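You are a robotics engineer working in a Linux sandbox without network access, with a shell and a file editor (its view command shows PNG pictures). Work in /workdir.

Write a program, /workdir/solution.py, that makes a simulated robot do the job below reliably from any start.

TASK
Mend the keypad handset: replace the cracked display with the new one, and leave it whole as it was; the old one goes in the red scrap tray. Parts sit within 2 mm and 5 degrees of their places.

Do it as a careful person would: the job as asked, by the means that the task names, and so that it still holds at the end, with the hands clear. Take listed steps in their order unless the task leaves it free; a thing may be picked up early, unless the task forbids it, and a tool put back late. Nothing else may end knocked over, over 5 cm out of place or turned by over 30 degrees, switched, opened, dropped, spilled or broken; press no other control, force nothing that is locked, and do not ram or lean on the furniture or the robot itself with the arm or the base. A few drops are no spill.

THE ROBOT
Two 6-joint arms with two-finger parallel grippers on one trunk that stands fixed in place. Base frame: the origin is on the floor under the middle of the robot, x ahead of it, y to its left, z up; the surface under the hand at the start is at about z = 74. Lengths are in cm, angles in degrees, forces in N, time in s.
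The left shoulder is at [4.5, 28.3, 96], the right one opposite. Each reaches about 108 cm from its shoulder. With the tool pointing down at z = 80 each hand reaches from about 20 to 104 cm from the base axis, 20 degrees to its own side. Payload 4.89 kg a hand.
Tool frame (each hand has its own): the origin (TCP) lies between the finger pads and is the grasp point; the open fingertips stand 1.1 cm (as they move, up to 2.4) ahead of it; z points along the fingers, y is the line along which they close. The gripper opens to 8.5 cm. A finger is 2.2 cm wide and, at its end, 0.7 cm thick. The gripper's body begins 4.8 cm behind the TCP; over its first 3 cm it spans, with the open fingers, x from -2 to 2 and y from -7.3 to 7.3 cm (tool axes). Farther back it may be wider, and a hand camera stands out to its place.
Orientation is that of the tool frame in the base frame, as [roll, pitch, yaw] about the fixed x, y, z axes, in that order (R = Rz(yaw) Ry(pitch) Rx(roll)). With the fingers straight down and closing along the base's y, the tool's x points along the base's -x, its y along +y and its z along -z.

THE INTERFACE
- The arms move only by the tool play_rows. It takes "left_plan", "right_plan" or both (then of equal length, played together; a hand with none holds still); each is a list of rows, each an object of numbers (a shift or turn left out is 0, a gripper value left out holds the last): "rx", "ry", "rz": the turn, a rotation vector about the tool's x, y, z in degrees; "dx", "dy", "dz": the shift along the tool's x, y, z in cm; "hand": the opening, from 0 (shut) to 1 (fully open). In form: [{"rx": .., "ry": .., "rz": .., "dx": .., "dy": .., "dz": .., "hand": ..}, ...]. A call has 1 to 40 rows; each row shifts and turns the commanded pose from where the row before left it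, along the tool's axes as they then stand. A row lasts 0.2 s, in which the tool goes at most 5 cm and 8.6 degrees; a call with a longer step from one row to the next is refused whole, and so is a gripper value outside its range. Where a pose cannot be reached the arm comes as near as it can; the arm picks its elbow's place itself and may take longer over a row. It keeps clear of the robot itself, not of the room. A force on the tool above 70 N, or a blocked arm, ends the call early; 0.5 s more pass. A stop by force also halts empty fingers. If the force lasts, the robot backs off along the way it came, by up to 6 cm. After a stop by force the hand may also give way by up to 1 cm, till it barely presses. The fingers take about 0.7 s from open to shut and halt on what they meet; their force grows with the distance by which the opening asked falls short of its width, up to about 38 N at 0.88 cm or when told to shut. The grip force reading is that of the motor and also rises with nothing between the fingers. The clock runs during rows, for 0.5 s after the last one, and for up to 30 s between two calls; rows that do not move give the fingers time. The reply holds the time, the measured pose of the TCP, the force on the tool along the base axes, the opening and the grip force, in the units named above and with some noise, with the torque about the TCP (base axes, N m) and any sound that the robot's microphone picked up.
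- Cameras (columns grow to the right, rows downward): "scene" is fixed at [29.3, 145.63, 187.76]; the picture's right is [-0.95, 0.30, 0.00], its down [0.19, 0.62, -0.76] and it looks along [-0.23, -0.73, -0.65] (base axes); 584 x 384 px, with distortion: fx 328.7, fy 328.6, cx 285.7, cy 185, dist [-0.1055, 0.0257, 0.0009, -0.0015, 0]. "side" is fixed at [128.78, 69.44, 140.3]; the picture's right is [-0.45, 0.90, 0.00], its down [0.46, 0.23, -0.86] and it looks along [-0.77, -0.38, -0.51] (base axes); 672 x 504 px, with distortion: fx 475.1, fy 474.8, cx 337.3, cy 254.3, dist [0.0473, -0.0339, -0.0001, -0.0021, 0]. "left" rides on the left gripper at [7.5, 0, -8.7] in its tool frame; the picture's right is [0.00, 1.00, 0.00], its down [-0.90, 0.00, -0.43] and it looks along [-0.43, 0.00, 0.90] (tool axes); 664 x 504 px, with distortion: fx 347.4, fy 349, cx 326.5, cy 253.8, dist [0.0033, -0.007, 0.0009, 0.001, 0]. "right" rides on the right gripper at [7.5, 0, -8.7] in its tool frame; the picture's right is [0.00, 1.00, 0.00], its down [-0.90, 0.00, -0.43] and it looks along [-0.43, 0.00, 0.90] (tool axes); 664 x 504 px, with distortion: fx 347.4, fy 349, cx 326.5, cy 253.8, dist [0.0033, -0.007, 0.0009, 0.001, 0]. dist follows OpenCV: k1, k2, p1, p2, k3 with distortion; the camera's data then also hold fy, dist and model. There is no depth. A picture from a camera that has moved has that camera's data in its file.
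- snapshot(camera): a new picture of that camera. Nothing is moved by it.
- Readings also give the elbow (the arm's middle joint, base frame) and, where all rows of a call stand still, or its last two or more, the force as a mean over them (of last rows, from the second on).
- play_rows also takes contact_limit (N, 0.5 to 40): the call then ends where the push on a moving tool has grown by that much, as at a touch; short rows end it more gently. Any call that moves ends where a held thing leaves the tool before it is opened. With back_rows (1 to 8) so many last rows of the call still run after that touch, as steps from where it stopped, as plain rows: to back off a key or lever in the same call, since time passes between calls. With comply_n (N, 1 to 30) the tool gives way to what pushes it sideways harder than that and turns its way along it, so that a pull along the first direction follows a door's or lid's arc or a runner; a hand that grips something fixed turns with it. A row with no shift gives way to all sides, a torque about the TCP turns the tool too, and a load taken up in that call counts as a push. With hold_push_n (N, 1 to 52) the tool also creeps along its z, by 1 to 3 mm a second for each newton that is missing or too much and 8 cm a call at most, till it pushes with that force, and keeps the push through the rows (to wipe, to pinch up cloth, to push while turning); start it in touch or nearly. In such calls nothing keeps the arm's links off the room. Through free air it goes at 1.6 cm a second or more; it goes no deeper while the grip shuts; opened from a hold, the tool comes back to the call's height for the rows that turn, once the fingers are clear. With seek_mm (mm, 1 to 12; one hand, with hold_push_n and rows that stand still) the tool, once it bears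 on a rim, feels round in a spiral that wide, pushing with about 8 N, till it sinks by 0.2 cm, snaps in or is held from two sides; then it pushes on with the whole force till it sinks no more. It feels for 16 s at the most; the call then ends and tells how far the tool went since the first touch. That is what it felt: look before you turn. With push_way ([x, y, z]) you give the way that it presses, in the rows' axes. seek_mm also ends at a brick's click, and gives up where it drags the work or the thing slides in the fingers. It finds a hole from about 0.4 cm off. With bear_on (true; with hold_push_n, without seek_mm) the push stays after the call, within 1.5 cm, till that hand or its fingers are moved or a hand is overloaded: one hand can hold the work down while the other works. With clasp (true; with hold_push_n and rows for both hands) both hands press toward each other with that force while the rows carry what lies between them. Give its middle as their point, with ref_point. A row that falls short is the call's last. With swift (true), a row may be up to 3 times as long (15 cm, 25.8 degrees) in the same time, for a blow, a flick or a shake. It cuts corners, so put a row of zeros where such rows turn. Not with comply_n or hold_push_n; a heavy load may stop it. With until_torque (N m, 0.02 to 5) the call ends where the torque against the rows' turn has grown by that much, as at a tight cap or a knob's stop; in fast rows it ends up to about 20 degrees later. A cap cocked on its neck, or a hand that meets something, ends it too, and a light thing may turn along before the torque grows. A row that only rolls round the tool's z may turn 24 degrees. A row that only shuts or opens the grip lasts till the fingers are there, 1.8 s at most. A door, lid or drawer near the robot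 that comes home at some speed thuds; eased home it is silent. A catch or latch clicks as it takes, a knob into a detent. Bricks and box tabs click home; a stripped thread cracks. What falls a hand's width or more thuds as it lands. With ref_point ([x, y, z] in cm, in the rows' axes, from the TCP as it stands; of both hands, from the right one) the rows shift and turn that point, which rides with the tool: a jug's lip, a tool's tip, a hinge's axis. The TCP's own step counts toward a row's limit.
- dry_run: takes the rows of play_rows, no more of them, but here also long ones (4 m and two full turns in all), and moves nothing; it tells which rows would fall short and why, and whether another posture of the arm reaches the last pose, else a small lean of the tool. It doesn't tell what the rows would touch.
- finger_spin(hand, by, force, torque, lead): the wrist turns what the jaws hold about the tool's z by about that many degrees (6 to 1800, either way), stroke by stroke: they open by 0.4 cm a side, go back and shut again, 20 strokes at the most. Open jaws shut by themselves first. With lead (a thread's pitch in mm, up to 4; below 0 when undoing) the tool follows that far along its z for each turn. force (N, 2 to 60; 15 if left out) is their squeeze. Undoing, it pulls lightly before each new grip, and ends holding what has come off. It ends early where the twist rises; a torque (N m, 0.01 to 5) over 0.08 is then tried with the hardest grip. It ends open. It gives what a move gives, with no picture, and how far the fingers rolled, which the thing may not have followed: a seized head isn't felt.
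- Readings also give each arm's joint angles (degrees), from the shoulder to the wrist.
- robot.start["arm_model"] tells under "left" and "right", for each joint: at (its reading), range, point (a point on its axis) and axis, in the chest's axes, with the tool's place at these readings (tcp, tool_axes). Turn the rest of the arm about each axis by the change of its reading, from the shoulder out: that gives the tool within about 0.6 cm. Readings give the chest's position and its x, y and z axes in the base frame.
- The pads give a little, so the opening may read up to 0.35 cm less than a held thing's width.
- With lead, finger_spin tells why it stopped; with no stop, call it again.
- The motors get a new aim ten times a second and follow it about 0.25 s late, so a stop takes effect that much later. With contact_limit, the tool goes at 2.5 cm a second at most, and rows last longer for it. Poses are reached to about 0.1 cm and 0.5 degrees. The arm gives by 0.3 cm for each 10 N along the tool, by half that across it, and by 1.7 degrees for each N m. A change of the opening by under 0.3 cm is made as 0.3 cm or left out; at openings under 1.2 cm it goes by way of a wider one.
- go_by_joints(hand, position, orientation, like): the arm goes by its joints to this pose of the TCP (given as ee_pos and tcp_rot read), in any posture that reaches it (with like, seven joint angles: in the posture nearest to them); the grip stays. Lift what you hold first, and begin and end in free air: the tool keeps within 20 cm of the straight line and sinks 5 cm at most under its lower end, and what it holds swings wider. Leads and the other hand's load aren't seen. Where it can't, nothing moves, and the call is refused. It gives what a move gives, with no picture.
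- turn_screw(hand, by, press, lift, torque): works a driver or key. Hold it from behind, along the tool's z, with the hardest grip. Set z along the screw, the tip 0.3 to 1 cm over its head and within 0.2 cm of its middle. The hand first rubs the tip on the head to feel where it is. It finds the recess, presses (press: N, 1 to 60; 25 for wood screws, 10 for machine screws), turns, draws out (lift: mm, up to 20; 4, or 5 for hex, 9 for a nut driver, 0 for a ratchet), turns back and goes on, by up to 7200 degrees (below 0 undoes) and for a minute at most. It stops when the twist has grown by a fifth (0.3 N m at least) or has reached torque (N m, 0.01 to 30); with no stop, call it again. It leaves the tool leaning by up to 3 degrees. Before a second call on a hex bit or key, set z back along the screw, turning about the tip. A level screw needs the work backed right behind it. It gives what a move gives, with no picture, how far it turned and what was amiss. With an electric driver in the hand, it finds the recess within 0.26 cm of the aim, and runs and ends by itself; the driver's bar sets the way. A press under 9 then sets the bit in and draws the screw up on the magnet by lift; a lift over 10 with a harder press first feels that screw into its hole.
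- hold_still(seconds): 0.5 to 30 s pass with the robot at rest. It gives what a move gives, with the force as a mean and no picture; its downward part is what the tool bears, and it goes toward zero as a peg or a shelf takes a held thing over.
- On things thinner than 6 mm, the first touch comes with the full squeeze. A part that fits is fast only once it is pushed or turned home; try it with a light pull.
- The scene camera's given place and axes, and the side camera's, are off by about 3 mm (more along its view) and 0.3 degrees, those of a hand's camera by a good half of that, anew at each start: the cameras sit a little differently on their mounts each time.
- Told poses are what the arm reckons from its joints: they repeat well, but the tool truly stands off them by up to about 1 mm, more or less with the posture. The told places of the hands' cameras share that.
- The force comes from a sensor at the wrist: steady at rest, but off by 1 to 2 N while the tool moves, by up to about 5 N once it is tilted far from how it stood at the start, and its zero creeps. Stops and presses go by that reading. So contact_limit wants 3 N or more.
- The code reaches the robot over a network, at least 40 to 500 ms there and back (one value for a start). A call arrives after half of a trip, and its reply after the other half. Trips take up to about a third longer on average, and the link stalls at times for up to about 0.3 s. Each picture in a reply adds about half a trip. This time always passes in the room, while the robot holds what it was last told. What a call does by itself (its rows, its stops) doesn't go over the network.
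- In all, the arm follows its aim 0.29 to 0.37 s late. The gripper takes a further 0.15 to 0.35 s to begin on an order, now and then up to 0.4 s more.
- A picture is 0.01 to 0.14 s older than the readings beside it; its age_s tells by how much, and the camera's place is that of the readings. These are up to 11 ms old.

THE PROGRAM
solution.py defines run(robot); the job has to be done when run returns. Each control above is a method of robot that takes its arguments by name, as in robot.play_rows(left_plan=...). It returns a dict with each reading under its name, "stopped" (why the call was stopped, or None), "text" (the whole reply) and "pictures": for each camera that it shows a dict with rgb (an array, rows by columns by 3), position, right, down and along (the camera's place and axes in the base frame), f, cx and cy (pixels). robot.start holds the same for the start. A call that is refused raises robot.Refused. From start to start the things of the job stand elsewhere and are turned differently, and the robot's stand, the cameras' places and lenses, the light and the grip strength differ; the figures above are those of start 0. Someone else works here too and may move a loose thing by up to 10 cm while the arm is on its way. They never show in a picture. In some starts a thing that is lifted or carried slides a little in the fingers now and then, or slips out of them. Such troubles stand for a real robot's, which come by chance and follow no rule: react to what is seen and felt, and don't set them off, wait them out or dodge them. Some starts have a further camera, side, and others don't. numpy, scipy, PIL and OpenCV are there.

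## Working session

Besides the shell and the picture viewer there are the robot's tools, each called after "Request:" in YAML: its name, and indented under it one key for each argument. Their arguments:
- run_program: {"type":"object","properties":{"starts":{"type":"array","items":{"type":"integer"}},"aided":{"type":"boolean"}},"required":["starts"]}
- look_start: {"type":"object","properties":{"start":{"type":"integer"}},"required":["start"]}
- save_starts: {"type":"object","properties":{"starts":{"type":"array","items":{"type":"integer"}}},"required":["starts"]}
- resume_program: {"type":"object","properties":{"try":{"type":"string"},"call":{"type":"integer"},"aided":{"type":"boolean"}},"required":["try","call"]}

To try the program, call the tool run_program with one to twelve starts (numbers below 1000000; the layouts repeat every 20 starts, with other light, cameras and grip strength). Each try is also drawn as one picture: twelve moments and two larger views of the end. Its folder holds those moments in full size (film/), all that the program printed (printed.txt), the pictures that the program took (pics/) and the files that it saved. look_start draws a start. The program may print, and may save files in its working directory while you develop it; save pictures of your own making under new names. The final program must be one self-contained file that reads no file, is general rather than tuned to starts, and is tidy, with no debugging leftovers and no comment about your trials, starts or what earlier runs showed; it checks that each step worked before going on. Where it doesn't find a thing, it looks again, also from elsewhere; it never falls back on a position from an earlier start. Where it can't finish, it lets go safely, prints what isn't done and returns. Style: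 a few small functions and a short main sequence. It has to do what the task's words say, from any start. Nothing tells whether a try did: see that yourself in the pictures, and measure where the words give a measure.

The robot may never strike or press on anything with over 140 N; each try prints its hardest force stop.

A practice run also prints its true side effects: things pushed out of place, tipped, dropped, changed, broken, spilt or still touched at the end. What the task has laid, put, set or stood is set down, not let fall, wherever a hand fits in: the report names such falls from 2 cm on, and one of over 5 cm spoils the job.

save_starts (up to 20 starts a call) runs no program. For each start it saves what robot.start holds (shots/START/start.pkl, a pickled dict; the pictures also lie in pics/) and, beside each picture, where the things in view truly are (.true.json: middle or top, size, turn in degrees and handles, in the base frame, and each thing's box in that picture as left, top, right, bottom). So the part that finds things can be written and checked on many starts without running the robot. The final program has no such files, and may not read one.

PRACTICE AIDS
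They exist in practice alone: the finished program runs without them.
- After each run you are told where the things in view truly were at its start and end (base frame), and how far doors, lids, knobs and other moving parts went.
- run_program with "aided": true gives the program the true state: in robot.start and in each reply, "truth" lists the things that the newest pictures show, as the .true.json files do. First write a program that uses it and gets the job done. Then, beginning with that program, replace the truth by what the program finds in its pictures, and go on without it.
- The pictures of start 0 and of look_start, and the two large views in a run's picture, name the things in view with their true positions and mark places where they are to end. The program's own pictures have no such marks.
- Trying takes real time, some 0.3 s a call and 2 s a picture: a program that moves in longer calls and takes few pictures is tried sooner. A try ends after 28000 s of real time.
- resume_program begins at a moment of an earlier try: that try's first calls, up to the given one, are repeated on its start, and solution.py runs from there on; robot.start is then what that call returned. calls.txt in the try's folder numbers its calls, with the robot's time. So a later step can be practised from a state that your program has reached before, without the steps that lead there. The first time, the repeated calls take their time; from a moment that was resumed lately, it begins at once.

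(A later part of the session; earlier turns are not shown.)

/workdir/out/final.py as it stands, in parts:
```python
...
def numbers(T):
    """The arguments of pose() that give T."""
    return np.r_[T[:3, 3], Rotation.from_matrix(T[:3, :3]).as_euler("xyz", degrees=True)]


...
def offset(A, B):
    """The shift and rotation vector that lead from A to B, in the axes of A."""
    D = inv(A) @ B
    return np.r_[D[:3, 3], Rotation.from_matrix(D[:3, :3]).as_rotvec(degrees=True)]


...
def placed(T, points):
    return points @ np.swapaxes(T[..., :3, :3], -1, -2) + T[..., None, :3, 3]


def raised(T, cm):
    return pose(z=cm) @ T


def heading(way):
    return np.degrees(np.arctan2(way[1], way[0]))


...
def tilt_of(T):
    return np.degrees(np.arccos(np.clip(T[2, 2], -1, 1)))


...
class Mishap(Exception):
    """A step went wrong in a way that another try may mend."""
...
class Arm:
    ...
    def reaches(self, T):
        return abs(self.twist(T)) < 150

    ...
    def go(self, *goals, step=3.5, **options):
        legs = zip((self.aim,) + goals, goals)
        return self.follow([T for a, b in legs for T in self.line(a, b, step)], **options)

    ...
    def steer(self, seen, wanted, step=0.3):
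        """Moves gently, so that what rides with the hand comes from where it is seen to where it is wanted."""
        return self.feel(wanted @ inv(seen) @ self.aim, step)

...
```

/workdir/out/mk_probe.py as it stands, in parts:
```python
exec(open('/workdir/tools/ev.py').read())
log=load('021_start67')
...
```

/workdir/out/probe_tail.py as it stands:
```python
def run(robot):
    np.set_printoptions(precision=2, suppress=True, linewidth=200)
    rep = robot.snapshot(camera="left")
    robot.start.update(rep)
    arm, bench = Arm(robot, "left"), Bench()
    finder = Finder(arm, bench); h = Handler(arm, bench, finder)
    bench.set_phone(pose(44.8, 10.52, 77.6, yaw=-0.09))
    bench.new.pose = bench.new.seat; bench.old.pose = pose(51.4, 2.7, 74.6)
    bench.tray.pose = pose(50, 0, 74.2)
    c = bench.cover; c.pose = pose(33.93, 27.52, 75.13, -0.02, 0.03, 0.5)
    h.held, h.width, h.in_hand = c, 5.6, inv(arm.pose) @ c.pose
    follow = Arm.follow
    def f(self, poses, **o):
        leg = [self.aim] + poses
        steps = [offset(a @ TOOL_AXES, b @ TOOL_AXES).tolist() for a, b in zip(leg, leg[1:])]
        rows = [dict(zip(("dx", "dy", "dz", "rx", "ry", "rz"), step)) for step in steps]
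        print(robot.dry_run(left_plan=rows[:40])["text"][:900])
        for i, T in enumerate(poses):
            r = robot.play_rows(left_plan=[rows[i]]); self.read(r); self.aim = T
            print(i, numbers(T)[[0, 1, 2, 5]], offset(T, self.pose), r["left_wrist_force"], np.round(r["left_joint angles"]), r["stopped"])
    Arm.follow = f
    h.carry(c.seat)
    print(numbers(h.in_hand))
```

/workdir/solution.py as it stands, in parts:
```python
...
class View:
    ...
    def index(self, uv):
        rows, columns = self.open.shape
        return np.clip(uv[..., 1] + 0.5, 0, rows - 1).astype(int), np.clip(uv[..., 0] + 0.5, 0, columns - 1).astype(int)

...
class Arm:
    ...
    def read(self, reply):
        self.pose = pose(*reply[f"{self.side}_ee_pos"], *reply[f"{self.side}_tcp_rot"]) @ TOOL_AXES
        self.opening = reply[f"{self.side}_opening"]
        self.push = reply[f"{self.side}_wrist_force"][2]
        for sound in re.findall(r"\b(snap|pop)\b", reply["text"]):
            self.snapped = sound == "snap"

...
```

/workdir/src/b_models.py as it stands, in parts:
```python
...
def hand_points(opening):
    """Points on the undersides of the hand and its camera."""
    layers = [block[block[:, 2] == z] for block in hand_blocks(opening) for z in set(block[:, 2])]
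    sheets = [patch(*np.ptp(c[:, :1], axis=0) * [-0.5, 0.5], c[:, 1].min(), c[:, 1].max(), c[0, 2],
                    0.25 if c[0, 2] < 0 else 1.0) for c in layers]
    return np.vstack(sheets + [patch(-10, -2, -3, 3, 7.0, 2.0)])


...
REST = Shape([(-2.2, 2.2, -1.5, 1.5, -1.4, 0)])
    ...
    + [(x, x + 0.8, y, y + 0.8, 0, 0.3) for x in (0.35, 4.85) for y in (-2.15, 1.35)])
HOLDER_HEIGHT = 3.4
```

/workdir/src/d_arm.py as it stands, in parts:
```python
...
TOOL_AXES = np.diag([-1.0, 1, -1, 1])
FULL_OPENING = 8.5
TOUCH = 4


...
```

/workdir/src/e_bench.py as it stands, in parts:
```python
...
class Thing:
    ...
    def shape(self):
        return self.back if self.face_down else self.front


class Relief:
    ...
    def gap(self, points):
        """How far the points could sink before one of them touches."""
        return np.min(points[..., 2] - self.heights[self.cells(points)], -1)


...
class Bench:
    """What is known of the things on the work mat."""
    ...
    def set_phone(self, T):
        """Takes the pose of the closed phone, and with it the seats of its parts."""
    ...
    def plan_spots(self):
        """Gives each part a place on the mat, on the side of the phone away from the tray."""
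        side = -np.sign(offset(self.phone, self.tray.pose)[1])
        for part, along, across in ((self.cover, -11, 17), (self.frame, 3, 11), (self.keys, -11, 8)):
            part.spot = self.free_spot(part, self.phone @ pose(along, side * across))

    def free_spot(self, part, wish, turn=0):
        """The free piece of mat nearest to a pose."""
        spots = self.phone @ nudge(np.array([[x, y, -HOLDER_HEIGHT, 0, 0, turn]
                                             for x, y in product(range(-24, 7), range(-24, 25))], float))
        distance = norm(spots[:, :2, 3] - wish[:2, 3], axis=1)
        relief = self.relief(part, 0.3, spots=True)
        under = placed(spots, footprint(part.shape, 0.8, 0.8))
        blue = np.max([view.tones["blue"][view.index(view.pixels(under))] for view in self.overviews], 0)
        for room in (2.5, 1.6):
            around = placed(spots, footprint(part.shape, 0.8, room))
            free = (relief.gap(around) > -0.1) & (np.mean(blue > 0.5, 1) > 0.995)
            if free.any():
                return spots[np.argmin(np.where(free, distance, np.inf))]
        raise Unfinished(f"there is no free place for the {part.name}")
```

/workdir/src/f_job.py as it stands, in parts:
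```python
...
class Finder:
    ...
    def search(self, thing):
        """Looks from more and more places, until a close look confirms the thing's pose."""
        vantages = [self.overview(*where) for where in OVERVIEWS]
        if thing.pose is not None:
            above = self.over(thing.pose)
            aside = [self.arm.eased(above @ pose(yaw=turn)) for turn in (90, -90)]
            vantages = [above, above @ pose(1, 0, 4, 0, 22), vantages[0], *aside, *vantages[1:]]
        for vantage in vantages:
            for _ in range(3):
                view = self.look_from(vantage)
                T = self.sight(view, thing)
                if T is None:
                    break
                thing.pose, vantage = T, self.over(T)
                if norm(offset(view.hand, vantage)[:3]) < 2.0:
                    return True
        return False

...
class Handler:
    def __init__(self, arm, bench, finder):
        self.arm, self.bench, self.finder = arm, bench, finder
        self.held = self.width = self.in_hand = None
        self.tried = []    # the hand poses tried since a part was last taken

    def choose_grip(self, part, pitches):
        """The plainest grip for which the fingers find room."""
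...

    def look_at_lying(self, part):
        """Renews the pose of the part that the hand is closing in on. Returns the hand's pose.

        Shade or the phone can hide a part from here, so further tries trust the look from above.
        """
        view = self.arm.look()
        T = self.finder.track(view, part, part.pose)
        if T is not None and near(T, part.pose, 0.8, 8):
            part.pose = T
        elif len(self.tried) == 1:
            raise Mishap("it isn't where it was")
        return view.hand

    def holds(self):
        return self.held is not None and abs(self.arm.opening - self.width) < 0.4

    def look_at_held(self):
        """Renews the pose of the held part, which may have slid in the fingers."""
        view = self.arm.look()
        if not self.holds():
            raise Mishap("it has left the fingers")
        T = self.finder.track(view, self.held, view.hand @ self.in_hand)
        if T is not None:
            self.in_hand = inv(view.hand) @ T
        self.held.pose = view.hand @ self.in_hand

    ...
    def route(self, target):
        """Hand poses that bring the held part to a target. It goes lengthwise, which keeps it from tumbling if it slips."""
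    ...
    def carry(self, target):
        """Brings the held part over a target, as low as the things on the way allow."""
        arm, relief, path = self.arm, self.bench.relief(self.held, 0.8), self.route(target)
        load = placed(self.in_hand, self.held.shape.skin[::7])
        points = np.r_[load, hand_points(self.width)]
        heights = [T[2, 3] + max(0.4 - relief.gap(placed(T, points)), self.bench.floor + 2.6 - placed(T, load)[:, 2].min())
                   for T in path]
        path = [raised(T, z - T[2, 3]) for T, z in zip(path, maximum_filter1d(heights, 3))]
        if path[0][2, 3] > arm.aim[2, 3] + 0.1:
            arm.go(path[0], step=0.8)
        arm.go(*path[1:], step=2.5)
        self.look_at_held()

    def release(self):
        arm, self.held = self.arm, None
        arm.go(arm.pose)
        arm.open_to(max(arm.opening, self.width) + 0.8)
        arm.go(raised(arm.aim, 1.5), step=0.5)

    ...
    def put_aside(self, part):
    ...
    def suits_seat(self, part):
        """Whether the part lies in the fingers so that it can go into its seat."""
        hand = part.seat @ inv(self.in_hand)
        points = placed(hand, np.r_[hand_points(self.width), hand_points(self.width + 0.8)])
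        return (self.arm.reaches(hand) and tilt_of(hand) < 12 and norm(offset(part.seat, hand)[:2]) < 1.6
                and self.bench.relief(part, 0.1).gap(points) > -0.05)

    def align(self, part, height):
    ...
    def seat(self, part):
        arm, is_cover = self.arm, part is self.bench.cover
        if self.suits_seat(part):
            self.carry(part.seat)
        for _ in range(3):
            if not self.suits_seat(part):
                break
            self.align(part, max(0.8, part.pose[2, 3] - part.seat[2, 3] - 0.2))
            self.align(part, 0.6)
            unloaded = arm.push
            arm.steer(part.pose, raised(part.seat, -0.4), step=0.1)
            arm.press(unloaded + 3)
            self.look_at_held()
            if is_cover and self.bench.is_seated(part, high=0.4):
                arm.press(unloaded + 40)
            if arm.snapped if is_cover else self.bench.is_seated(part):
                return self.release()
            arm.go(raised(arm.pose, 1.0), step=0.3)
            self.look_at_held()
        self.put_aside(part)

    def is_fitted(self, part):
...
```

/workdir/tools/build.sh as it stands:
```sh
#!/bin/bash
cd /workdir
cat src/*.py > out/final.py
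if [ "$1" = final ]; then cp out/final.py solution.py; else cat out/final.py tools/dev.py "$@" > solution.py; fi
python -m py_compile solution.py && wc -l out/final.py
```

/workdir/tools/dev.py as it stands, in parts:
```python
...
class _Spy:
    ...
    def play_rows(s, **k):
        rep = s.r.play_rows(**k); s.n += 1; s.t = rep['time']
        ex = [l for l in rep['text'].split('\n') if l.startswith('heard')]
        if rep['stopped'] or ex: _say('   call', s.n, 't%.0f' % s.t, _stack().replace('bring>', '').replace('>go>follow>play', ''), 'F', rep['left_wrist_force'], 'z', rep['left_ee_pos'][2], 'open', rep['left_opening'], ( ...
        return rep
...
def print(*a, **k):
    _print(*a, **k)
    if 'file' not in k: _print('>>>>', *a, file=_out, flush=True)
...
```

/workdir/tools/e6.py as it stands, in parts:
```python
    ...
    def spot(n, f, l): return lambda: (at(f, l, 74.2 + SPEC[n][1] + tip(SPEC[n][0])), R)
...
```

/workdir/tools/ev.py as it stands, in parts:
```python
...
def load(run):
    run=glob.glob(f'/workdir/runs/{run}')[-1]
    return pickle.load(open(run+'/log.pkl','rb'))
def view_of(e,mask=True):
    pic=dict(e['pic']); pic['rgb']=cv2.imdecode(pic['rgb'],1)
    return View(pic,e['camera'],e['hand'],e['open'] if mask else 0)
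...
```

Request:
resume_program:
  try: "021_start67"
  call: 544
  aided: true

```text
start 67: the program ran to its end; ended at 997 s after 38 calls; force stops 0; side effects: keypad cover is still touched; picture: runs/023_start67/film.png
truly, at the start (base frame, cm): new display middle [33.6, -8.2, 75.8], turned -67.0 degrees; key mat middle [41.9, 10.5, 78.7], turned -90.0 degrees; phone body middle [44.8, 10.5, 77.4], turned -90.0 degrees; front cover middle [44.8, 10.5, 78.2], turned -90.0 degrees; keypad scrap top [52.1, 0.6, 74.6], turned -18.0 degrees; leaflet middle [75.1, 7.8, 87.3], turned -96.0 degrees; red scrap tray middle [52.1, 0.6, 75.3], turned -18.0 degrees; boxed phone middle [49.8, 46.0, 74.8], turned -2.0 degrees; display rest middle [33.6, -8.2, 74.9], turned -67.0 degrees; brown mailer right lid wing middle [53.4, 65.9, 74.1], turned to 0.0 degrees (shut 90.0, open 0.0); leaflet middle [78.2, 77.0, 87.3], turned -90.0 degrees
truly, at the end (base frame, cm): new display middle [47.8, 10.5, 77.9], turned -90.0 degrees; inner frame middle [44.8, 10.5, 78.1], turned -90.0 degrees; key mat middle [41.9, 10.4, 78.7], turned -90.0 degrees; phone body middle [44.8, 10.5, 77.4], turned -90.0 degrees; front cover middle [44.9, 10.6, 79.8], turned -90.0 degrees; cracked display middle [51.4, 2.7, 74.8], turned 156.0 degrees; keypad scrap top [52.1, 0.7, 74.6], turned -18.0 degrees; red scrap tray middle [52.1, 0.7, 75.3], turned -18.0 degrees; display rest middle [33.6, -8.2, 74.9], turned -67.0 degrees; leaflet middle [75.1, 7.8, 87.3], turned -96.0 degrees; boxed phone middle [49.8, 46.0, 74.8], turned -2.0 degrees; black charger middle [34.7, 46.1, 75.0], turned 5.0 degrees
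truly, parts that move: brown mailer right lid wing turns from 90 (shut) to 0 (open) degrees: 0 at the start, 0 to 0 on the way, 0 at the end; brown mailer right inner wall turns from 90 (shut) to 0 (open) degrees: 0 at the start, 0 to 0 on the way, 0 at the end; brown mailer right wall top turns from 90 (shut) to 0 (open) degrees: 0 at the start, 0 to 0 on the way, 0 at the end; brown mailer right outer wall turns from 90 (shut) to 0 (open) degrees: -0 at the start, -0 to -0 on the way, -0 at the end; brown mailer right front ear turns from 90 (shut) to 0 (open) degrees: -0 at the start, -0 to -0 on the way, -0 at the end; brown mailer right back ear turns from 90 (shut) to 0 (open) degrees: 0 at the start, 0 to 0 on the way, 0 at the end
 80.34 -57.6 ] [-0.06 -0.    0.08 -0.12  0.03  0.2 ] [-0.4, 0.8, -1.1] [ 11.   6.   0. 143. 149.  90. -46.] None
13 [ 37.85  21.4   81.64 -57.6 ] [-0.04  0.08  0.09 -0.12  0.03  0.2 ] [-0.2, 0.6, -0.9] [ 12.   5.   0. 141. 145.  90. -46.] None
14 [ 38.63  20.19  81.64 -57.6 ] [-0.03  0.02  0.11 -0.12  0.03  0.2 ] [-0.4, 0.9, -0.3] [ 14.   6.   0. 139. 145.  90. -44.] None
15 [ 39.4   18.98  81.64 -57.6 ] [-0.1   0.04  0.09 -0.12  0.03  0.2 ] [-0.3, 1.2, -0.7] [ 15.   8.   0. 137. 145.  90. -42.] None
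16 [ 40.18  17.76  81.64 -57.6 ] [-0.06  0.06  0.08 -0.12  0.03  0.2 ] [-0.3, 1.2, -0.6] [ 16.  10.   0. 135. 144.  90. -41.] None
17 [ 40.96  16.55  81.64 -57.6 ] [-0.1   0.08  0.05 -0.12  0.03  0.2 ] [-0.7, 1.2, -0.6] [ 18.  11.   0. 133. 144.  90. -40.] None
18 [ 41.73  15.33  81.64 -57.6 ] [-0.06  0.08  0.07 -0.12  0.03  0.2 ] [0.0, 1.3, -0.8] [ 19.  13.   0. 131. 143.  90. -38.] None
19 [ 42.51  14.12  81.64 -57.6 ] [-0.09  0.1   0.08 -0.12  0.03  0.2 ] [-0.2, 1.5, -0.3] [ 20.  14.   0. 129. 143.  90. -37.] None
20 [ 43.29  12.9   81.64 -57.6 ] [-0.09  0.15  0.08 -0.12  0.03  0.2 ] [-0.4, 1.2, -1.1] [ 21.  16.   0. 127. 142.  90. -36.] None
21 [ 44.06  11.69  81.64 -57.6 ] [-0.08  0.14  0.07 -0.12  0.03  0.2 ] [-0.6, 1.1, -0.6] [ 22.  17.   0. 125. 141.  90. -35.] None
22 [ 44.84  10.48  81.64 -57.6 ] [-0.11  0.18  0.02 -0.12  0.03  0.2 ] [-0.4, 1.0, -0.7] [ 23.  18.   0. 122. 140.  90. -34.] None
23 [ 44.84  10.48  81.64 -50.44] [-0.07  0.18  0.03 -0.12  0.03  0.24] [-0.4, 0.9, -0.6] [ 23.  18.   0. 122. 141.  90. -27.] None
24 [ 44.84  10.49  81.64 -43.28] [-0.05  0.19  0.07 -0.12  0.03  0.28] [-0.1, 1.1, -0.6] [ 23.  18.   0. 122. 141.  90. -20.] None
25 [ 44.85  10.5   81.64 -36.11] [-0.02  0.19  0.07 -0.12  0.03  0.01] [-0.2, 0.9, -0.6] [ 23.  18.   0. 122. 141.  90. -13.] None
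26 [ 44.85  10.5   81.64 -28.95] [ 0.    0.18  0.06 -0.12  0.03  0.15] [-0.3, 1.1, -0.6] [ 23.  18.   0. 122. 141.  90.  -6.] None
27 [ 44.85  10.51  81.64 -21.78] [ 0.03  0.17  0.05 -0.12  0.03 -0.02] [-0.4, 1.2, -0.4] [ 23.  18.   0. 122. 141.  90.   1.] None
28 [ 44.85  10.52  81.64 -14.62] [ 0.05  0.16  0.04 -0.12  0.03  0.12] [-0.6, 1.0, -0.4] [ 23.  18.   0. 122. 141.  90.   9.] None
29 [44.86 10.52 81.64 -7.45] [ 0.06  0.15  0.04 -0.12  0.03  0.15] [-0.1, 1.2, -0.5] [ 23.  18.   0. 122. 141.  90.  16.] None
30 [44.86 10.53 81.64 -0.29] [ 0.08  0.13  0.03 -0.12  0.03  0.29] [-0.5, 1.3, -0.5] [ 23.  18.   0. 122. 141.  90.  23.] None
[-0.16 -0.03 -2.71 -0.07  1.73 -0.05]
```

```bash
cd /workdir && head -30 runs/023_start67/printed.txt | cut -c1-400
```

```text
every row is in reach
0 [33.99 27.53 77.93  0.3 ] [-0.05 -0.02  0.06 -0.    0.    0.  ] [-0.6, 0.9, -1.0] [  2.   4.   0. 153. 157.  90.   2.] None
1 [33.99 27.53 78.49  0.3 ] [-0.08  0.01  0.05 -0.    0.    0.  ] [-0.1, 0.6, -0.9] [  2.   3.   0. 153. 156.  90.   2.] None
2 [33.99 27.53 79.04  0.3 ] [ 0.01  0.03  0.03 -0.    0.    0.  ] [-0.4, 1.1, -1.0] [  2.   2.   0. 152. 154.  90.   2.] None
every row is in reach
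0 [33.99 27.52 79.04 -6.94] [ 0.02  0.04  0.02 -0.    0.    0.24] [-0.3, 0.6, -0.9] [  2.   2.   0. 152. 154.  90.  -5.] None
1 [ 33.98  27.52  79.04 -14.18] [ 0.01  0.05  0.01 -0.11  0.01  0.48] [-0.2, 0.8, -0.9] [  2.   2.   0. 152. 154.  90. -12.] None
2 [ 33.98  27.51  79.04 -21.41] [-0.07  0.01  0.03 -0.11  0.01  0.31] [-0.3, 0.7, -0.7] [  2.   2.   0. 152. 154.  90. -19.] None
3 [ 33.98  27.5   79.04 -28.65] [-0.07  0.    0.07 -0.11  0.01  0.35] [-0.1, 0.7, -0.6] [  2.   2.   0. 152. 154.  90. -26.] None
4 [ 33.98  27.5   79.04 -35.89] [-0.06  0.    0.09 -0.11  0.02  0.39] [0.1, 1.0, -1.1] [  2.   1.   0. 152. 153.  90. -34.] None
5 [ 33.97  27.49  79.04 -43.13] [-0.05 -0.01  0.08 -0.12  0.02  0.43] [-0.1, 0.9, -1.1] [  2.   2.   0. 152. 153.  90. -41.] None
6 [ 33.97  27.48  79.04 -50.37] [-0.06 -0.01  0.07 -0.12  0.03  0.27] [-0.2, 0.7, -1.0] [  2.   2.   0. 152. 153.  90. -48.] None
7 [ 33.97  27.48  79.04 -57.6 ] [-0.06 -0.01  0.06 -0.12  0.03  0.3 ] [-0.2, 0.9, -0.8] [  2.   2.   0. 152. 153.  90. -55.] None
8 [ 34.75  26.26  79.04 -57.6 ] [-0.06  0.    0.05 -0.12  0.03  0.2 ] [-0.5, 1.0, -0.8] [  4.   3.   0. 150. 153.  90. -53.] None
9 [ 35.52  25.05  79.04 -57.6 ] [-0.06  0.01  0.05 -0.12  0.03  0.2 ] [-0.6, 1.1, -0.3] [  6.   5.   0. 148. 153.  90. -51.] None
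10 [ 36.3   23.83  79.04 -57.6 ] [-0.06 -0.02  0.04 -0.12  0.03  0.2 ] [-0.3, 1.3, -0.7] [  8.   7.   0. 146. 153.  90. -49.] None
11 [ 37.07  22.62  79.04 -57.6 ] [-0.08  0.05  0.07 -0.12  0.03  0.2 ] [-0.5, 1.0, -0.7] [ 10.   8.   0. 144. 152.  90. -47.] None
12 [ 37.46  22.01  80.34 -57.6 ] [-0.06 -0.    0.08 -0.12  0.03  0.2 ] [-0.4, 0.8, -1.1] [ 11.   6.   0. 143. 149.  90. -46.] None
13 [ 37.85  21.4   81.64 -57.6 ] [-0.04  0.08  0.09 -0.12  0.03  0.2 ] [-0.2, 0.6, -0.9] [ 12.   5.   0. 141. 145.  90. -46.] None
14 [ 38.63  20.19  81.64 -57.6 ] [-0.03  0.02  0.11 -0.12  0.03  0.2 ] [-0.4, 0.9, -0.3] [ 14.   6.   0. 139. 145.  90. -44.] None
15 [ 39.4   18.98  81.64 -57.6 ] [-0.1   0.04  0.09 -0.12  0.03  0.2 ] [-0.3, 1.2, -0.7] [ 15.   8.   0. 137. 145.  90. -42.] None
16 [ 40.18  17.76  81.64 -57.6 ] [-0.06  0.06  0.08 -0.12  0.03  0.2 ] [-0.3, 1.2, -0.6] [ 16.  10.   0. 135. 144.  90. -41.] None
17 [ 40.96  16.55  81.64 -57.6 ] [-0.1   0.08  0.05 -0.12  0.03  0.2 ] [-0.7, 1.2, -0.6] [ 18.  11.   0. 133. 144.  90. -40.] None
18 [ 41.73  15.33  81.64 -57.6 ] [-0.06  0.08  0.07 -0.12  0.03  0.2 ] [0.0, 1.3, -0.8] [ 19.  13.   0. 131. 143.  90. -38.] None
19 [ 42.51  14.12  81.64 -57.6 ] [-0.09  0.1   0.08 -0.12  0.03  0.2 ] [-0.2, 1.5, -0.3] [ 20.  14.   0. 129. 143.  90. -37.] None
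20 [ 43.29  12.9   81.64 -57.6 ] [-0.09  0.15  0.08 -0.12  0.03  0.2 ] [-0.4, 1.2, -1.1] [ 21.  16.   0. 127. 142.  90. -36.] None
21 [ 44.06  11.69  81.64 -57.6 ] [-0.08  0.14  0.07 -0.12  0.03  0.2 ] [-0.6, 1.1, -0.6] [ 22.  17.   0. 125. 141.  90. -35.] None
22 [ 44.84  10.48  81.64 -57.6 ] [-0.11  0.18  0.02 -0.12  0.03  0.2 ] [-0.4, 1.0, -0.7] [ 23.  18.   0. 122. 140.  90. -34.] None
23 [ 44.84  10.48  81.64 -50.44] [-0.07  0.18  0.03 -0.12  0.03  0.24] [-0.4, 0.9, -0.6] [ 23.  18.   0. 122. 141.  90. -27.] None
24 [ 44.84  10.49  81.64 -43.28] [-0.05  0.19  0.07 -0.12  0.03  0.28] [-0.1, 1.1, -0.6] [ 23.  18.   0. 122. 141.  90. -20.] None
```

```bash
cd /workdir && python - <<'EOF'
s=open('out/probe_tail.py').read()
a=s.index("        print(robot.dry_run"); b=s.index("    Arm.follow = f")
s=s[:a]+'''        r = robot.play_rows(left_plan=rows); self.read(r); self.aim = poses[-1]
        print(len(rows), r["time"], r["stopped"], r["text"][-300:].replace("\\n", " | "))
'''+s[b:]
open('out/probe_tail2.py','w').write(s)
EOF
cat src/*.py out/probe_tail2.py > solution.py
```

```text
(no output)
```

Request:
resume_program:
  try: "021_start67"
  call: 544
  aided: true

```text
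start 67: the program ran to its end; ended at 964 s after 4 calls; force stops 0; side effects: keypad cover is still touched; picture: runs/024_start67/film.png
truly, at the start (base frame, cm): new display middle [33.6, -8.2, 75.8], turned -67.0 degrees; key mat middle [41.9, 10.5, 78.7], turned -90.0 degrees; phone body middle [44.8, 10.5, 77.4], turned -90.0 degrees; front cover middle [44.8, 10.5, 78.2], turned -90.0 degrees; keypad scrap top [52.1, 0.6, 74.6], turned -18.0 degrees; leaflet middle [75.1, 7.8, 87.3], turned -96.0 degrees; red scrap tray middle [52.1, 0.6, 75.3], turned -18.0 degrees; boxed phone middle [49.8, 46.0, 74.8], turned -2.0 degrees; display rest middle [33.6, -8.2, 74.9], turned -67.0 degrees; brown mailer right lid wing middle [53.4, 65.9, 74.1], turned to 0.0 degrees (shut 90.0, open 0.0); leaflet middle [78.2, 77.0, 87.3], turned -90.0 degrees
truly, at the end (base frame, cm): new display middle [47.8, 10.5, 77.9], turned -90.0 degrees; inner frame middle [44.8, 10.5, 78.1], turned -90.0 degrees; key mat middle [41.9, 10.4, 78.7], turned -90.0 degrees; phone body middle [44.8, 10.5, 77.4], turned -90.0 degrees; front cover middle [44.9, 10.6, 80.1], turned -90.0 degrees; cracked display middle [51.4, 2.7, 74.8], turned 156.0 degrees; keypad scrap top [52.1, 0.7, 74.6], turned -18.0 degrees; red scrap tray middle [52.1, 0.7, 75.3], turned -18.0 degrees; display rest middle [33.6, -8.2, 74.9], turned -67.0 degrees; leaflet middle [75.1, 7.8, 87.3], turned -96.0 degrees; boxed phone middle [49.8, 46.0, 74.8], turned -2.0 degrees; black charger middle [34.7, 46.1, 75.0], turned 5.0 degrees
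truly, parts that move: brown mailer right lid wing turns from 90 (shut) to 0 (open) degrees: 0 at the start, 0 to 0 on the way, 0 at the end; brown mailer right inner wall turns from 90 (shut) to 0 (open) degrees: 0 at the start, 0 to 0 on the way, 0 at the end; brown mailer right wall top turns from 90 (shut) to 0 (open) degrees: 0 at the start, 0 to 0 on the way, 0 at the end; brown mailer right outer wall turns from 90 (shut) to 0 (open) degrees: -0 at the start, -0 to -0 on the way, -0 at the end; brown mailer right front ear turns from 90 (shut) to 0 (open) degrees: -0 at the start, -0 to -0 on the way, -0 at the end; brown mailer right back ear turns from 90 (shut) to 0 (open) degrees: 0 at the start, 0 to 0 on the way, 0 at the end
3 955.9 None _opening: 8.52 | right_grasp_force: 0.0 | right_joint angles: [-33.3, -32.8, 0.0, 116.2, 83.3, 90.0, -33.2] | right_elbow: [-12.9, -28.8, 131.71] | left joints allow a turn about the tool's z of: [170.0, -170.0] | chest position: [0.0, 0.0, 96.0] | chest axes: [[1.0, 0.0, 0.0], [0.0, 1.0, 0.0], [0.0, 0.0, 1.0]]
31 963.1 None _opening: 8.52 | right_grasp_force: 0.0 | right_joint angles: [-33.3, -32.8, 0.0, 116.2, 83.3, 90.0, -33.2] | right_elbow: [-12.9, -28.8, 131.71] | left joints allow a turn about the tool's z of: [190.0, -150.0] | chest position: [0.0, 0.0, 96.0] | chest axes: [[1.0, 0.0, 0.0], [0.0, 1.0, 0.0], [0.0, 0.0, 1.0]]
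[-0.11 -0.   -2.44  0.1  -0.05  0.2 ]
```

```bash
cd /workdir && cat > tools/slides.py <<'EOF'
exec(open('/workdir/tools/ev.py').read())
for r in sorted(sum((glob.glob('/workdir/runs/'+a) for a in sys.argv[1:]),[])):
    try: log=pickle.load(open(r+'/log.pkl','rb'))
    except Exception as ex: continue
    prev=None
    for i,e in enumerate(log):
        tag=e['tag']; fits=[f for f in e['fits'] if 'tray' not in f[0]]
        if not ('look_at_held' in tag or 'look_at_lying' in tag) or not fits:
            if 'tray' not in tag: prev=None
            continue
        name,T=fits[0]; ih=inv(e['hand'])@T
        if prev is not None and prev[0]==name and 'held' in tag:
            d=offset(prev[1],ih)
            if (norm(d[:3])>0.18 or norm(d[3:])>2.5): print(r[14:],i,tag.replace('bring>','').replace('look_at_','')[-34:],name,d)
        prev=(name,ih)
EOF
python tools/slides.py '01[4-9]*' '02[01]*' | cut -c1-150
```

```text
014_start5 14 set_aside>pick>held front cover [-0.07 -0.06 -0.33  0.15  3.11  0.  ]
014_start8 15 set_aside>pick>held front cover [-0.21 -0.39 -0.11 -3.18  3.44 -2.82]
017_start21 66 assemble>seat>carry>held key mat [-0.07 -0.01 -0.27  0.17 -1.22 -0.03]
017_start24 56 assemble>seat>carry>held inner frame [ 0.03  0.   -0.04  0.21 -4.19  0.01]
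017_start25 86 assemble>pick>held front cover [-0.03  0.   -0.27 -0.08  2.14 -0.23]
017_start27 11 set_aside>put_aside>carry>held front cover [-0.05 -0.   -0.36 -0.12  3.2  -0.24]
017_start28 28 set_aside>put_aside>carry>held inner frame [ 0.04  0.01 -0.03  0.56 -3.79  0.01]
017_start28 100 assemble>seat>carry>held front cover [-0.04 -0.   -0.35 -0.09  2.67  0.1 ]
019_start2 64 fit_in>fit_in>pick>held new display [ 0.09  0.04 -0.16 -0.01 -0.03 -0.14]
019_start2 65 fit_in>fit_in>turn_over>carry>held new display [-1.67 -0.36 -0.62 18.97 13.52 99.64]
019_start27 62 fit_in>fit_in>pick>held new display [ 0.12 -0.01 -0.15 -0.15 -0.26 -1.02]
020_start40 51 set_aside>turn_over>carry>held key mat [-0.54  0.52 -0.87 22.   -0.91  3.39]
021_start65 103 t_in>set_aside>turn_over>pick>held new display [ 0.05  0.01 -0.18  0.21  0.04  0.33]
021_start67 31 set_aside>pick>held key mat [-0.03 -0.05 -0.07  3.29  1.29  0.17]
```

```bash
cd /workdir && grep -H "NONE" runs/01[4-9]*/dev.txt runs/02[01]*/dev.txt | grep held | awk '{print $1, $3, $4, $5}' | sed 's/runs\///; s/\/dev.txt:#[0-9]*//' | sort | uniq -c; echo; grep -H "left the tool" runs/0*/dev.txt | grep call | cut -c1-150; echo; python tools/stats.py '01[7-9]*' '02[01]*' | grep -v NONE | grep "^(" 
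```

```text
      1 018_start0 fit_in>fit_in>turn_over>carry>held new display
      1 018_start0 fit_in>turn_over>carry>held key mat
      1 018_start0 fit_in>turn_over>carry>held new display
      1 018_start7 fit_in>fit_in>turn_over>carry>held new display
      1 019_start2 fit_in>pick>held key mat
      1 019_start2 fit_in>turn_over>carry>held key mat
      1 019_start2 fit_in>turn_over>carry>held new display
      1 019_start27 fit_in>fit_in>turn_over>carry>held new display
      1 019_start27 fit_in>turn_over>carry>held new display
      1 021_start65 fit_in>set_aside>turn_over>carry>held new display
      1 021_start65 set_aside>turn_over>carry>held key mat
      1 021_start65 set_aside>turn_over>pick>held key mat
      1 021_start66 fit_in>set_aside>pick>held key mat
      1 021_start66 set_aside>turn_over>carry>held key mat
      1 021_start66 set_aside>turn_over>pick>held key mat
      1 021_start66 throw_out>turn_over>carry>held cracked display
      7 021_start67 fit_in>seat>align>held front cover
      1 021_start67 fit_in>seat>carry>held front cover
      6 021_start67 fit_in>seat>held front cover
      1 021_start67 fit_in>set_aside>turn_over>carry>held key mat

runs/013_start4/dev.txt:   call 124 t169 assemble>seat>carry F [-0.7, -0.4, 0.1] z 79.36 open 3.13 row 6 : the held thing left the tool; th
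runs/013_start6/dev.txt:   call 188 t225 assemble>seat>carry F [-0.8, -0.1, 0.1] z 81.47 open 3.12 row 8 : the held thing left the tool; th
runs/016_start8/dev.txt:   call 90 t124 set_aside>put_aside>carry F [0.1, 0.3, 0.4] z 81.35 open 3.04 row 6 : the held thing left the tool; th
runs/016_start8/dev.txt:   call 360 t476 assemble>seat>carry F [0.1, 0.0, -0.1] z 78.97 open 4.2 row 1 : the held thing left the tool; th
runs/017_start23/dev.txt:   call 183 t240 assemble>seat>carry F [-0.6, 0.1, -0.2] z 79.41 open 2.89 row 7 : the held thing left the tool; th
runs/017_start25/dev.txt:   call 152 t295 assemble>seat>carry F [0.2, -0.2, 3.4] z 80.97 open 4.08 row 28 : the held thing left the tool; t
runs/017_start27/dev.txt:   call 99 t170 throw_out>scrap>set_down>steer>feel F [0.2, 0.6, 0.0] z 77.81 open 3.11 row 4 : the held thing left the tool;
runs/017_start28/dev.txt:   call 203 t264 assemble>seat>carry F [0.8, 0.4, -0.1] z 81.54 open 2.88 row 17 : the held thing left the tool; t
runs/017_start29/dev.txt:   call 97 t164 throw_out>pick F [0.5, -0.3, -0.5] z 80.93 open 3.13 row 6 : the held thing left the tool; th
runs/018_start0/dev.txt:   call 99 t139 throw_out>scrap>carry F [0.4, 0.2, -0.7] z 80.58 open 3.12 row 7 : the held thing left the tool; th
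runs/018_start0/dev.txt:   call 252 t412 fit_in>fit_in>seat>carry F [0.0, -0.2, -0.5] z 78.96 open 3.88 row 2 : the held thing left the tool; th
runs/019_start27/dev.txt:   call 53 t94 set_aside>put_aside>carry F [0.0, 0.7, 0.0] z 79.43 open 3.01 row 23 : the held thing left the tool; t
runs/019_start27/dev.txt:   call 295 t558 fit_in>fit_in>seat>carry F [-0.2, 0.7, -0.3] z 79.07 open 4.68 row 11 : the held thing left the tool; t
runs/021_start67/dev.txt:   call 580 t1006 fit_in>seat>put_aside>carry F [0.1, 0.3, -0.6] z 79.15 open 4.68 row 25 : the held thing left the tool; t

('cracked display', 'find') 21 qmin 0.96 errmax [0.16 0.18 0.13 0.37]
('cracked display', 'held') 82 qmin 0.82 errmax [0.19 0.2  0.17 1.58]
('cracked display', 'lying') 65 qmin 0.90 errmax [1.61 0.13 0.12 3.02]
('cracked display', 'search') 35 qmin 0.97 errmax [0.19 0.18 0.11 0.77]
('front cover', 'find') 54 qmin 0.93 errmax [0.2  0.13 0.13 0.41]
('front cover', 'held') 193 qmin 0.97 errmax [0.16 0.14 0.18 0.89]
('front cover', 'lying') 88 qmin 0.95 errmax [0.18 0.16 0.1  0.64]
('front cover', 'search') 67 qmin 0.90 errmax [0.1  0.16 0.11 0.7 ]
('inner frame', 'find') 51 qmin 0.91 errmax [0.16 0.12 0.16 0.58]
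('inner frame', 'held') 197 qmin 0.90 errmax [0.19 0.13 0.18 0.74]
('inner frame', 'lying') 89 qmin 0.89 errmax [0.19 0.13 0.12 0.57]
('inner frame', 'search') 49 qmin 0.91 errmax [0.13 0.12 0.13 0.85]
('key mat', 'find') 54 qmin 0.82 errmax [0.15 0.16 0.16 0.54]
('key mat', 'held') 208 qmin 0.71 errmax [ 0.65  1.09  0.12 16.32]
('key mat', 'lying') 158 qmin 0.71 errmax [ 5.16  2.88  0.1  20.01]
('key mat', 'search') 124 qmin 0.65 errmax [ 9.83 21.23  0.91 24.5 ]
('new display', 'find') 32 qmin 0.98 errmax [0.17 0.14 0.12 0.47]
('new display', 'held') 158 qmin 0.72 errmax [ 0.35  0.44  0.18 44.85]
('new display', 'lying') 102 qmin 0.82 errmax [2.09 1.11 0.11 3.92]
('new display', 'search') 94 qmin 0.85 errmax [ 3.05  8.83  0.14 14.31]
('scrap tray', 'find') 10 qmin 0.81 errmax [0.11 0.09 0.37 0.52]
('scrap tray', 'search') 12 qmin 0.87 errmax [0.12 0.07 0.09 0.45]
('scrap tray', 'tray_stays') 66 qmin 0.74 errmax [0.18 0.24 0.22 0.65]
```

```bash
cd /workdir && cp -r src out/src_v21 && python - <<'EOF'
import re
p='src/f_job.py'; s=open(p).read()
def rep(a,b,cnt=1):
    global s
    assert s.count(a)==cnt,(a,s.count(a))
    s=s.replace(a,b)
rep('''        self.held = self.width = self.in_hand = None
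        self.tried = []    # the hand poses tried since a part was last taken
''','''        self.held = self.width = self.in_hand = None
        self.in_sight = False    # whether the last look showed the held part
        self.tried = []          # the hand poses tried since a part was last taken
''')
rep('''        return self.held is not None and abs(self.arm.opening - self.width) < 0.4
''','''        return self.held is not None and self.arm.opening > self.width - 0.4
''')
rep('''        if T is not None:
            self.in_hand = inv(view.hand) @ T
        self.held.pose''','''        self.in_sight = T is not None
        if self.in_sight:
            self.in_hand = inv(view.hand) @ T
        self.held.pose''')
rep('''        if not self.holds():
            raise Mishap("the fingers didn't close on it")
''','''        if not self.holds() or arm.opening > np.ptp(placed(self.in_hand, part.shape.skin)[:, 1]) + 0.4:
            self.release()
            raise Mishap("the fingers didn't close on it")
''')
rep('''        """Brings the held part over a target, as low as the things on the way allow."""
        arm, relief, path = self.arm, self.bench.relief(self.held, 0.8), self.route(target)
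        load = placed(self.in_hand, self.held.shape.skin[::7])
        points = np.r_[load, hand_points(self.width)]
        heights = [T[2, 3] + max(0.4 - relief.gap(placed(T, points)), self.bench.floor + 2.6 - placed(T, load)[:, 2].min())
                   for T in path]
        path = [raised(T, z - T[2, 3]) for T, z in zip(path, maximum_filter1d(heights, 3))]
''','''        """Brings the held part over a target, low, but with room for it to sag in the fingers."""
        arm, relief, path = self.arm, self.bench.relief(self.held, 0.8), self.route(target)
        skin, rim = self.held.shape.skin, self.bench.floor + TRAY_HEIGHT
        load, sag = placed(self.in_hand, skin[::7]), 0.1 + 0.2 * skin[:, 0].max()
        points = np.r_[load, hand_points(self.width)]
        heights = [T[2, 3] + sag - min(relief.gap(placed(T, points)), placed(T, load)[:, 2].min() - rim) for T in path]
        path = [raised(T, z - T[2, 3]) for T, z in zip(path, maximum_filter1d(heights, 3))]
''')
rep('''        return (self.arm.reaches(hand) and tilt_of(hand) < 12 and norm(offset(part.seat, hand)[:2]) < 1.6
                and self.bench.relief(part, 0.1).gap(points) > -0.05)
''','''        square = tilt_of(hand) < 12 and norm(offset(part.seat, hand)[:2]) < 1.6
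        return self.in_sight and square and self.arm.reaches(hand) and self.bench.relief(part, 0.1).gap(points) > -0.05
''')
rep('''        for _ in range(3):
            touched = self.arm.steer(part.pose, wanted)
''','''        for _ in range(3):
            if not self.suits_seat(part):
                raise Mishap("it lies badly in the fingers")
            touched = self.arm.steer(part.pose, wanted)
''')
rep('''        if self.suits_seat(part):
            self.carry(part.seat)
        for _ in range(3):
            if not self.suits_seat(part):
                break
''','''        if not self.suits_seat(part):
            return self.put_aside(part)
        self.carry(part.seat)
        for _ in range(3):
''')
rep('''            arm.go(raised(arm.pose, 1.0), step=0.3)
            self.look_at_held()
        self.put_aside(part)
''','''            arm.go(raised(arm.pose, 1.0), step=0.3)
            self.look_at_held()
        raise Mishap("it doesn't go home")
''')
open(p,'w').write(s)

p='src/b_models.py'; s=open(p).read()
rep('HOLDER_HEIGHT = 3.4','HOLDER_HEIGHT, TRAY_HEIGHT = 3.4, 2.2')
open(p,'w').write(s)
EOF
grep -n "shoulder" src/*.py
```

```text
src/d_arm.py:26:        self.shoulder = np.array([4.5, 28.3 if side == "left" else -28.3])
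src/d_arm.py:68:        """The direction from the shoulder to a pose."""
src/d_arm.py:69:        return heading(T[:2, 3] - self.shoulder)
```

```bash
cd /workdir && python - <<'EOF'
def edit(p,*pairs):
    s=open(p).read()
    for a,b in pairs:
        assert s.count(a)==1,(a,s.count(a))
        s=s.replace(a,b)
    open(p,'w').write(s)
edit('src/d_arm.py',
 ('''FULL_OPENING = 8.5
TOUCH = 4
''','''SHOULDERS = {"left": (4.5, 28.3), "right": (4.5, -28.3)}
CRAMPED = 34         # nearer to its shoulder than this, the hand has little room to lean
FULL_OPENING = 8.5
TOUCH = 4            # the force at which a gentle move ends
'''),
 ('''        self.shoulder = np.array([4.5, 28.3 if side == "left" else -28.3])
''',''),
 ('heading(T[:2, 3] - self.shoulder)','heading(T[:2, 3] - SHOULDERS[self.side])'))
edit('src/e_bench.py',
 ('''        distance = norm(spots[:, :2, 3] - wish[:2, 3], axis=1)
''','''        cramped = np.maximum(0, CRAMPED - norm(spots[:, :2, 3] - SHOULDERS["left"], axis=1))
        cost = norm(spots[:, :2, 3] - wish[:2, 3], axis=1) + 3 * cramped
'''),
 ('np.where(free, distance, np.inf)','np.where(free, cost, np.inf)'))
EOF
cat > out/spots.py <<'EOF'
exec(open('/workdir/tools/ev.py').read())
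class A: pass
for run in ['017_start2%d'%i for i in range(10)]:
    log=load(run)
    b=Bench(); 
    fits={}
    for e in log[:12]:
        for n,T in e['fits']: fits.setdefault(n,T)
    tr=log[1]['truth']; tr={**log[3]['truth'],**tr}
    b.set_phone(fits['front cover']); b.tray.pose=fits['scrap tray']; b.new.pose=fits['new display']
    b.things.append(Thing("rest",REST,pose=b.new.pose))
    b.overviews=[view_of(e) for e in log[1:4]]
    b.plan_spots()
    print(run,numbers(b.phone)[[0,1,5]],[ (offset(b.phone,p.spot)[:2].round().tolist(), round(norm(p.spot[:2,3]-SHOULDERS['left']))) for p in (b.cover,b.frame,b.keys)])
EOF
python out/spots.py
```

```text
017_start20 [ 60.37   3.99 -44.93] [([-11.0, 17.0], 60), ([3.0, 11.0], 68), ([-11.0, 9.0], 55)]
017_start21 [ 56.87   0.41 -45.15] [([-11.0, 17.0], 57), ([3.0, 11.0], 66), ([-11.0, 9.0], 53)]
017_start22 [ 63.87   7.51 -44.9 ] [([-11.0, 17.0], 64), ([3.0, 11.0], 71), ([-11.0, 9.0], 58)]
017_start23 [ 63.89   0.47 -45.12] [([-11.0, 17.0], 64), ([3.0, 11.0], 73), ([-11.0, 9.0], 60)]
017_start24 [ 60.46   3.98 -45.1 ] [([-11.0, 17.0], 60), ([3.0, 11.0], 68), ([-11.0, 9.0], 56)]
017_start25 [ 63.86   7.47 -45.2 ] [([-11.0, 17.0], 64), ([3.0, 11.0], 71), ([-11.0, 9.0], 58)]
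017_start26 [ 60.3   -3.   -45.12] [([-11.0, 17.0], 61), ([3.0, 11.0], 71), ([-11.0, 9.0], 57)]
017_start27 [44.85 10.43  0.08] [([-6.0, 17.0], 34), ([-9.0, -9.0], 41), ([-7.0, 9.0], 35)]
017_start28 [ 67.4   11.16 -44.91] [([-11.0, 17.0], 67), ([3.0, 11.0], 74), ([-11.0, 9.0], 62)]
017_start29 [ 60.39   4.04 -44.91] [([-11.0, 17.0], 60), ([3.0, 11.0], 68), ([-11.0, 9.0], 55)]
```

```bash
cd /workdir && sed -i 's/^CRAMPED = 34 /CRAMPED = 31 /' src/d_arm.py && python out/spots.py | sed -n 8p; sed -i 's/^CRAMPED = 31 /CRAMPED = 30 /' src/d_arm.py && python out/spots.py | sed -n 8p
```

```text
017_start27 [44.85 10.43  0.08] [([-9.0, 17.0], 31), ([5.0, 11.0], 46), ([-10.0, 9.0], 32)]
017_start27 [44.85 10.43  0.08] [([-10.0, 17.0], 30), ([4.0, 11.0], 45), ([-11.0, 9.0], 31)]
```

```bash
cd /workdir && sed -i 's/^CRAMPED = 30 /CRAMPED = 31 /' src/d_arm.py && echo "_CH.update(p=0.9, most=2, parts=['cover', 'frame'])" > tools/long.py && tools/build.sh tools/chaos.py tools/long.py
```

```text
1097 out/final.py
```

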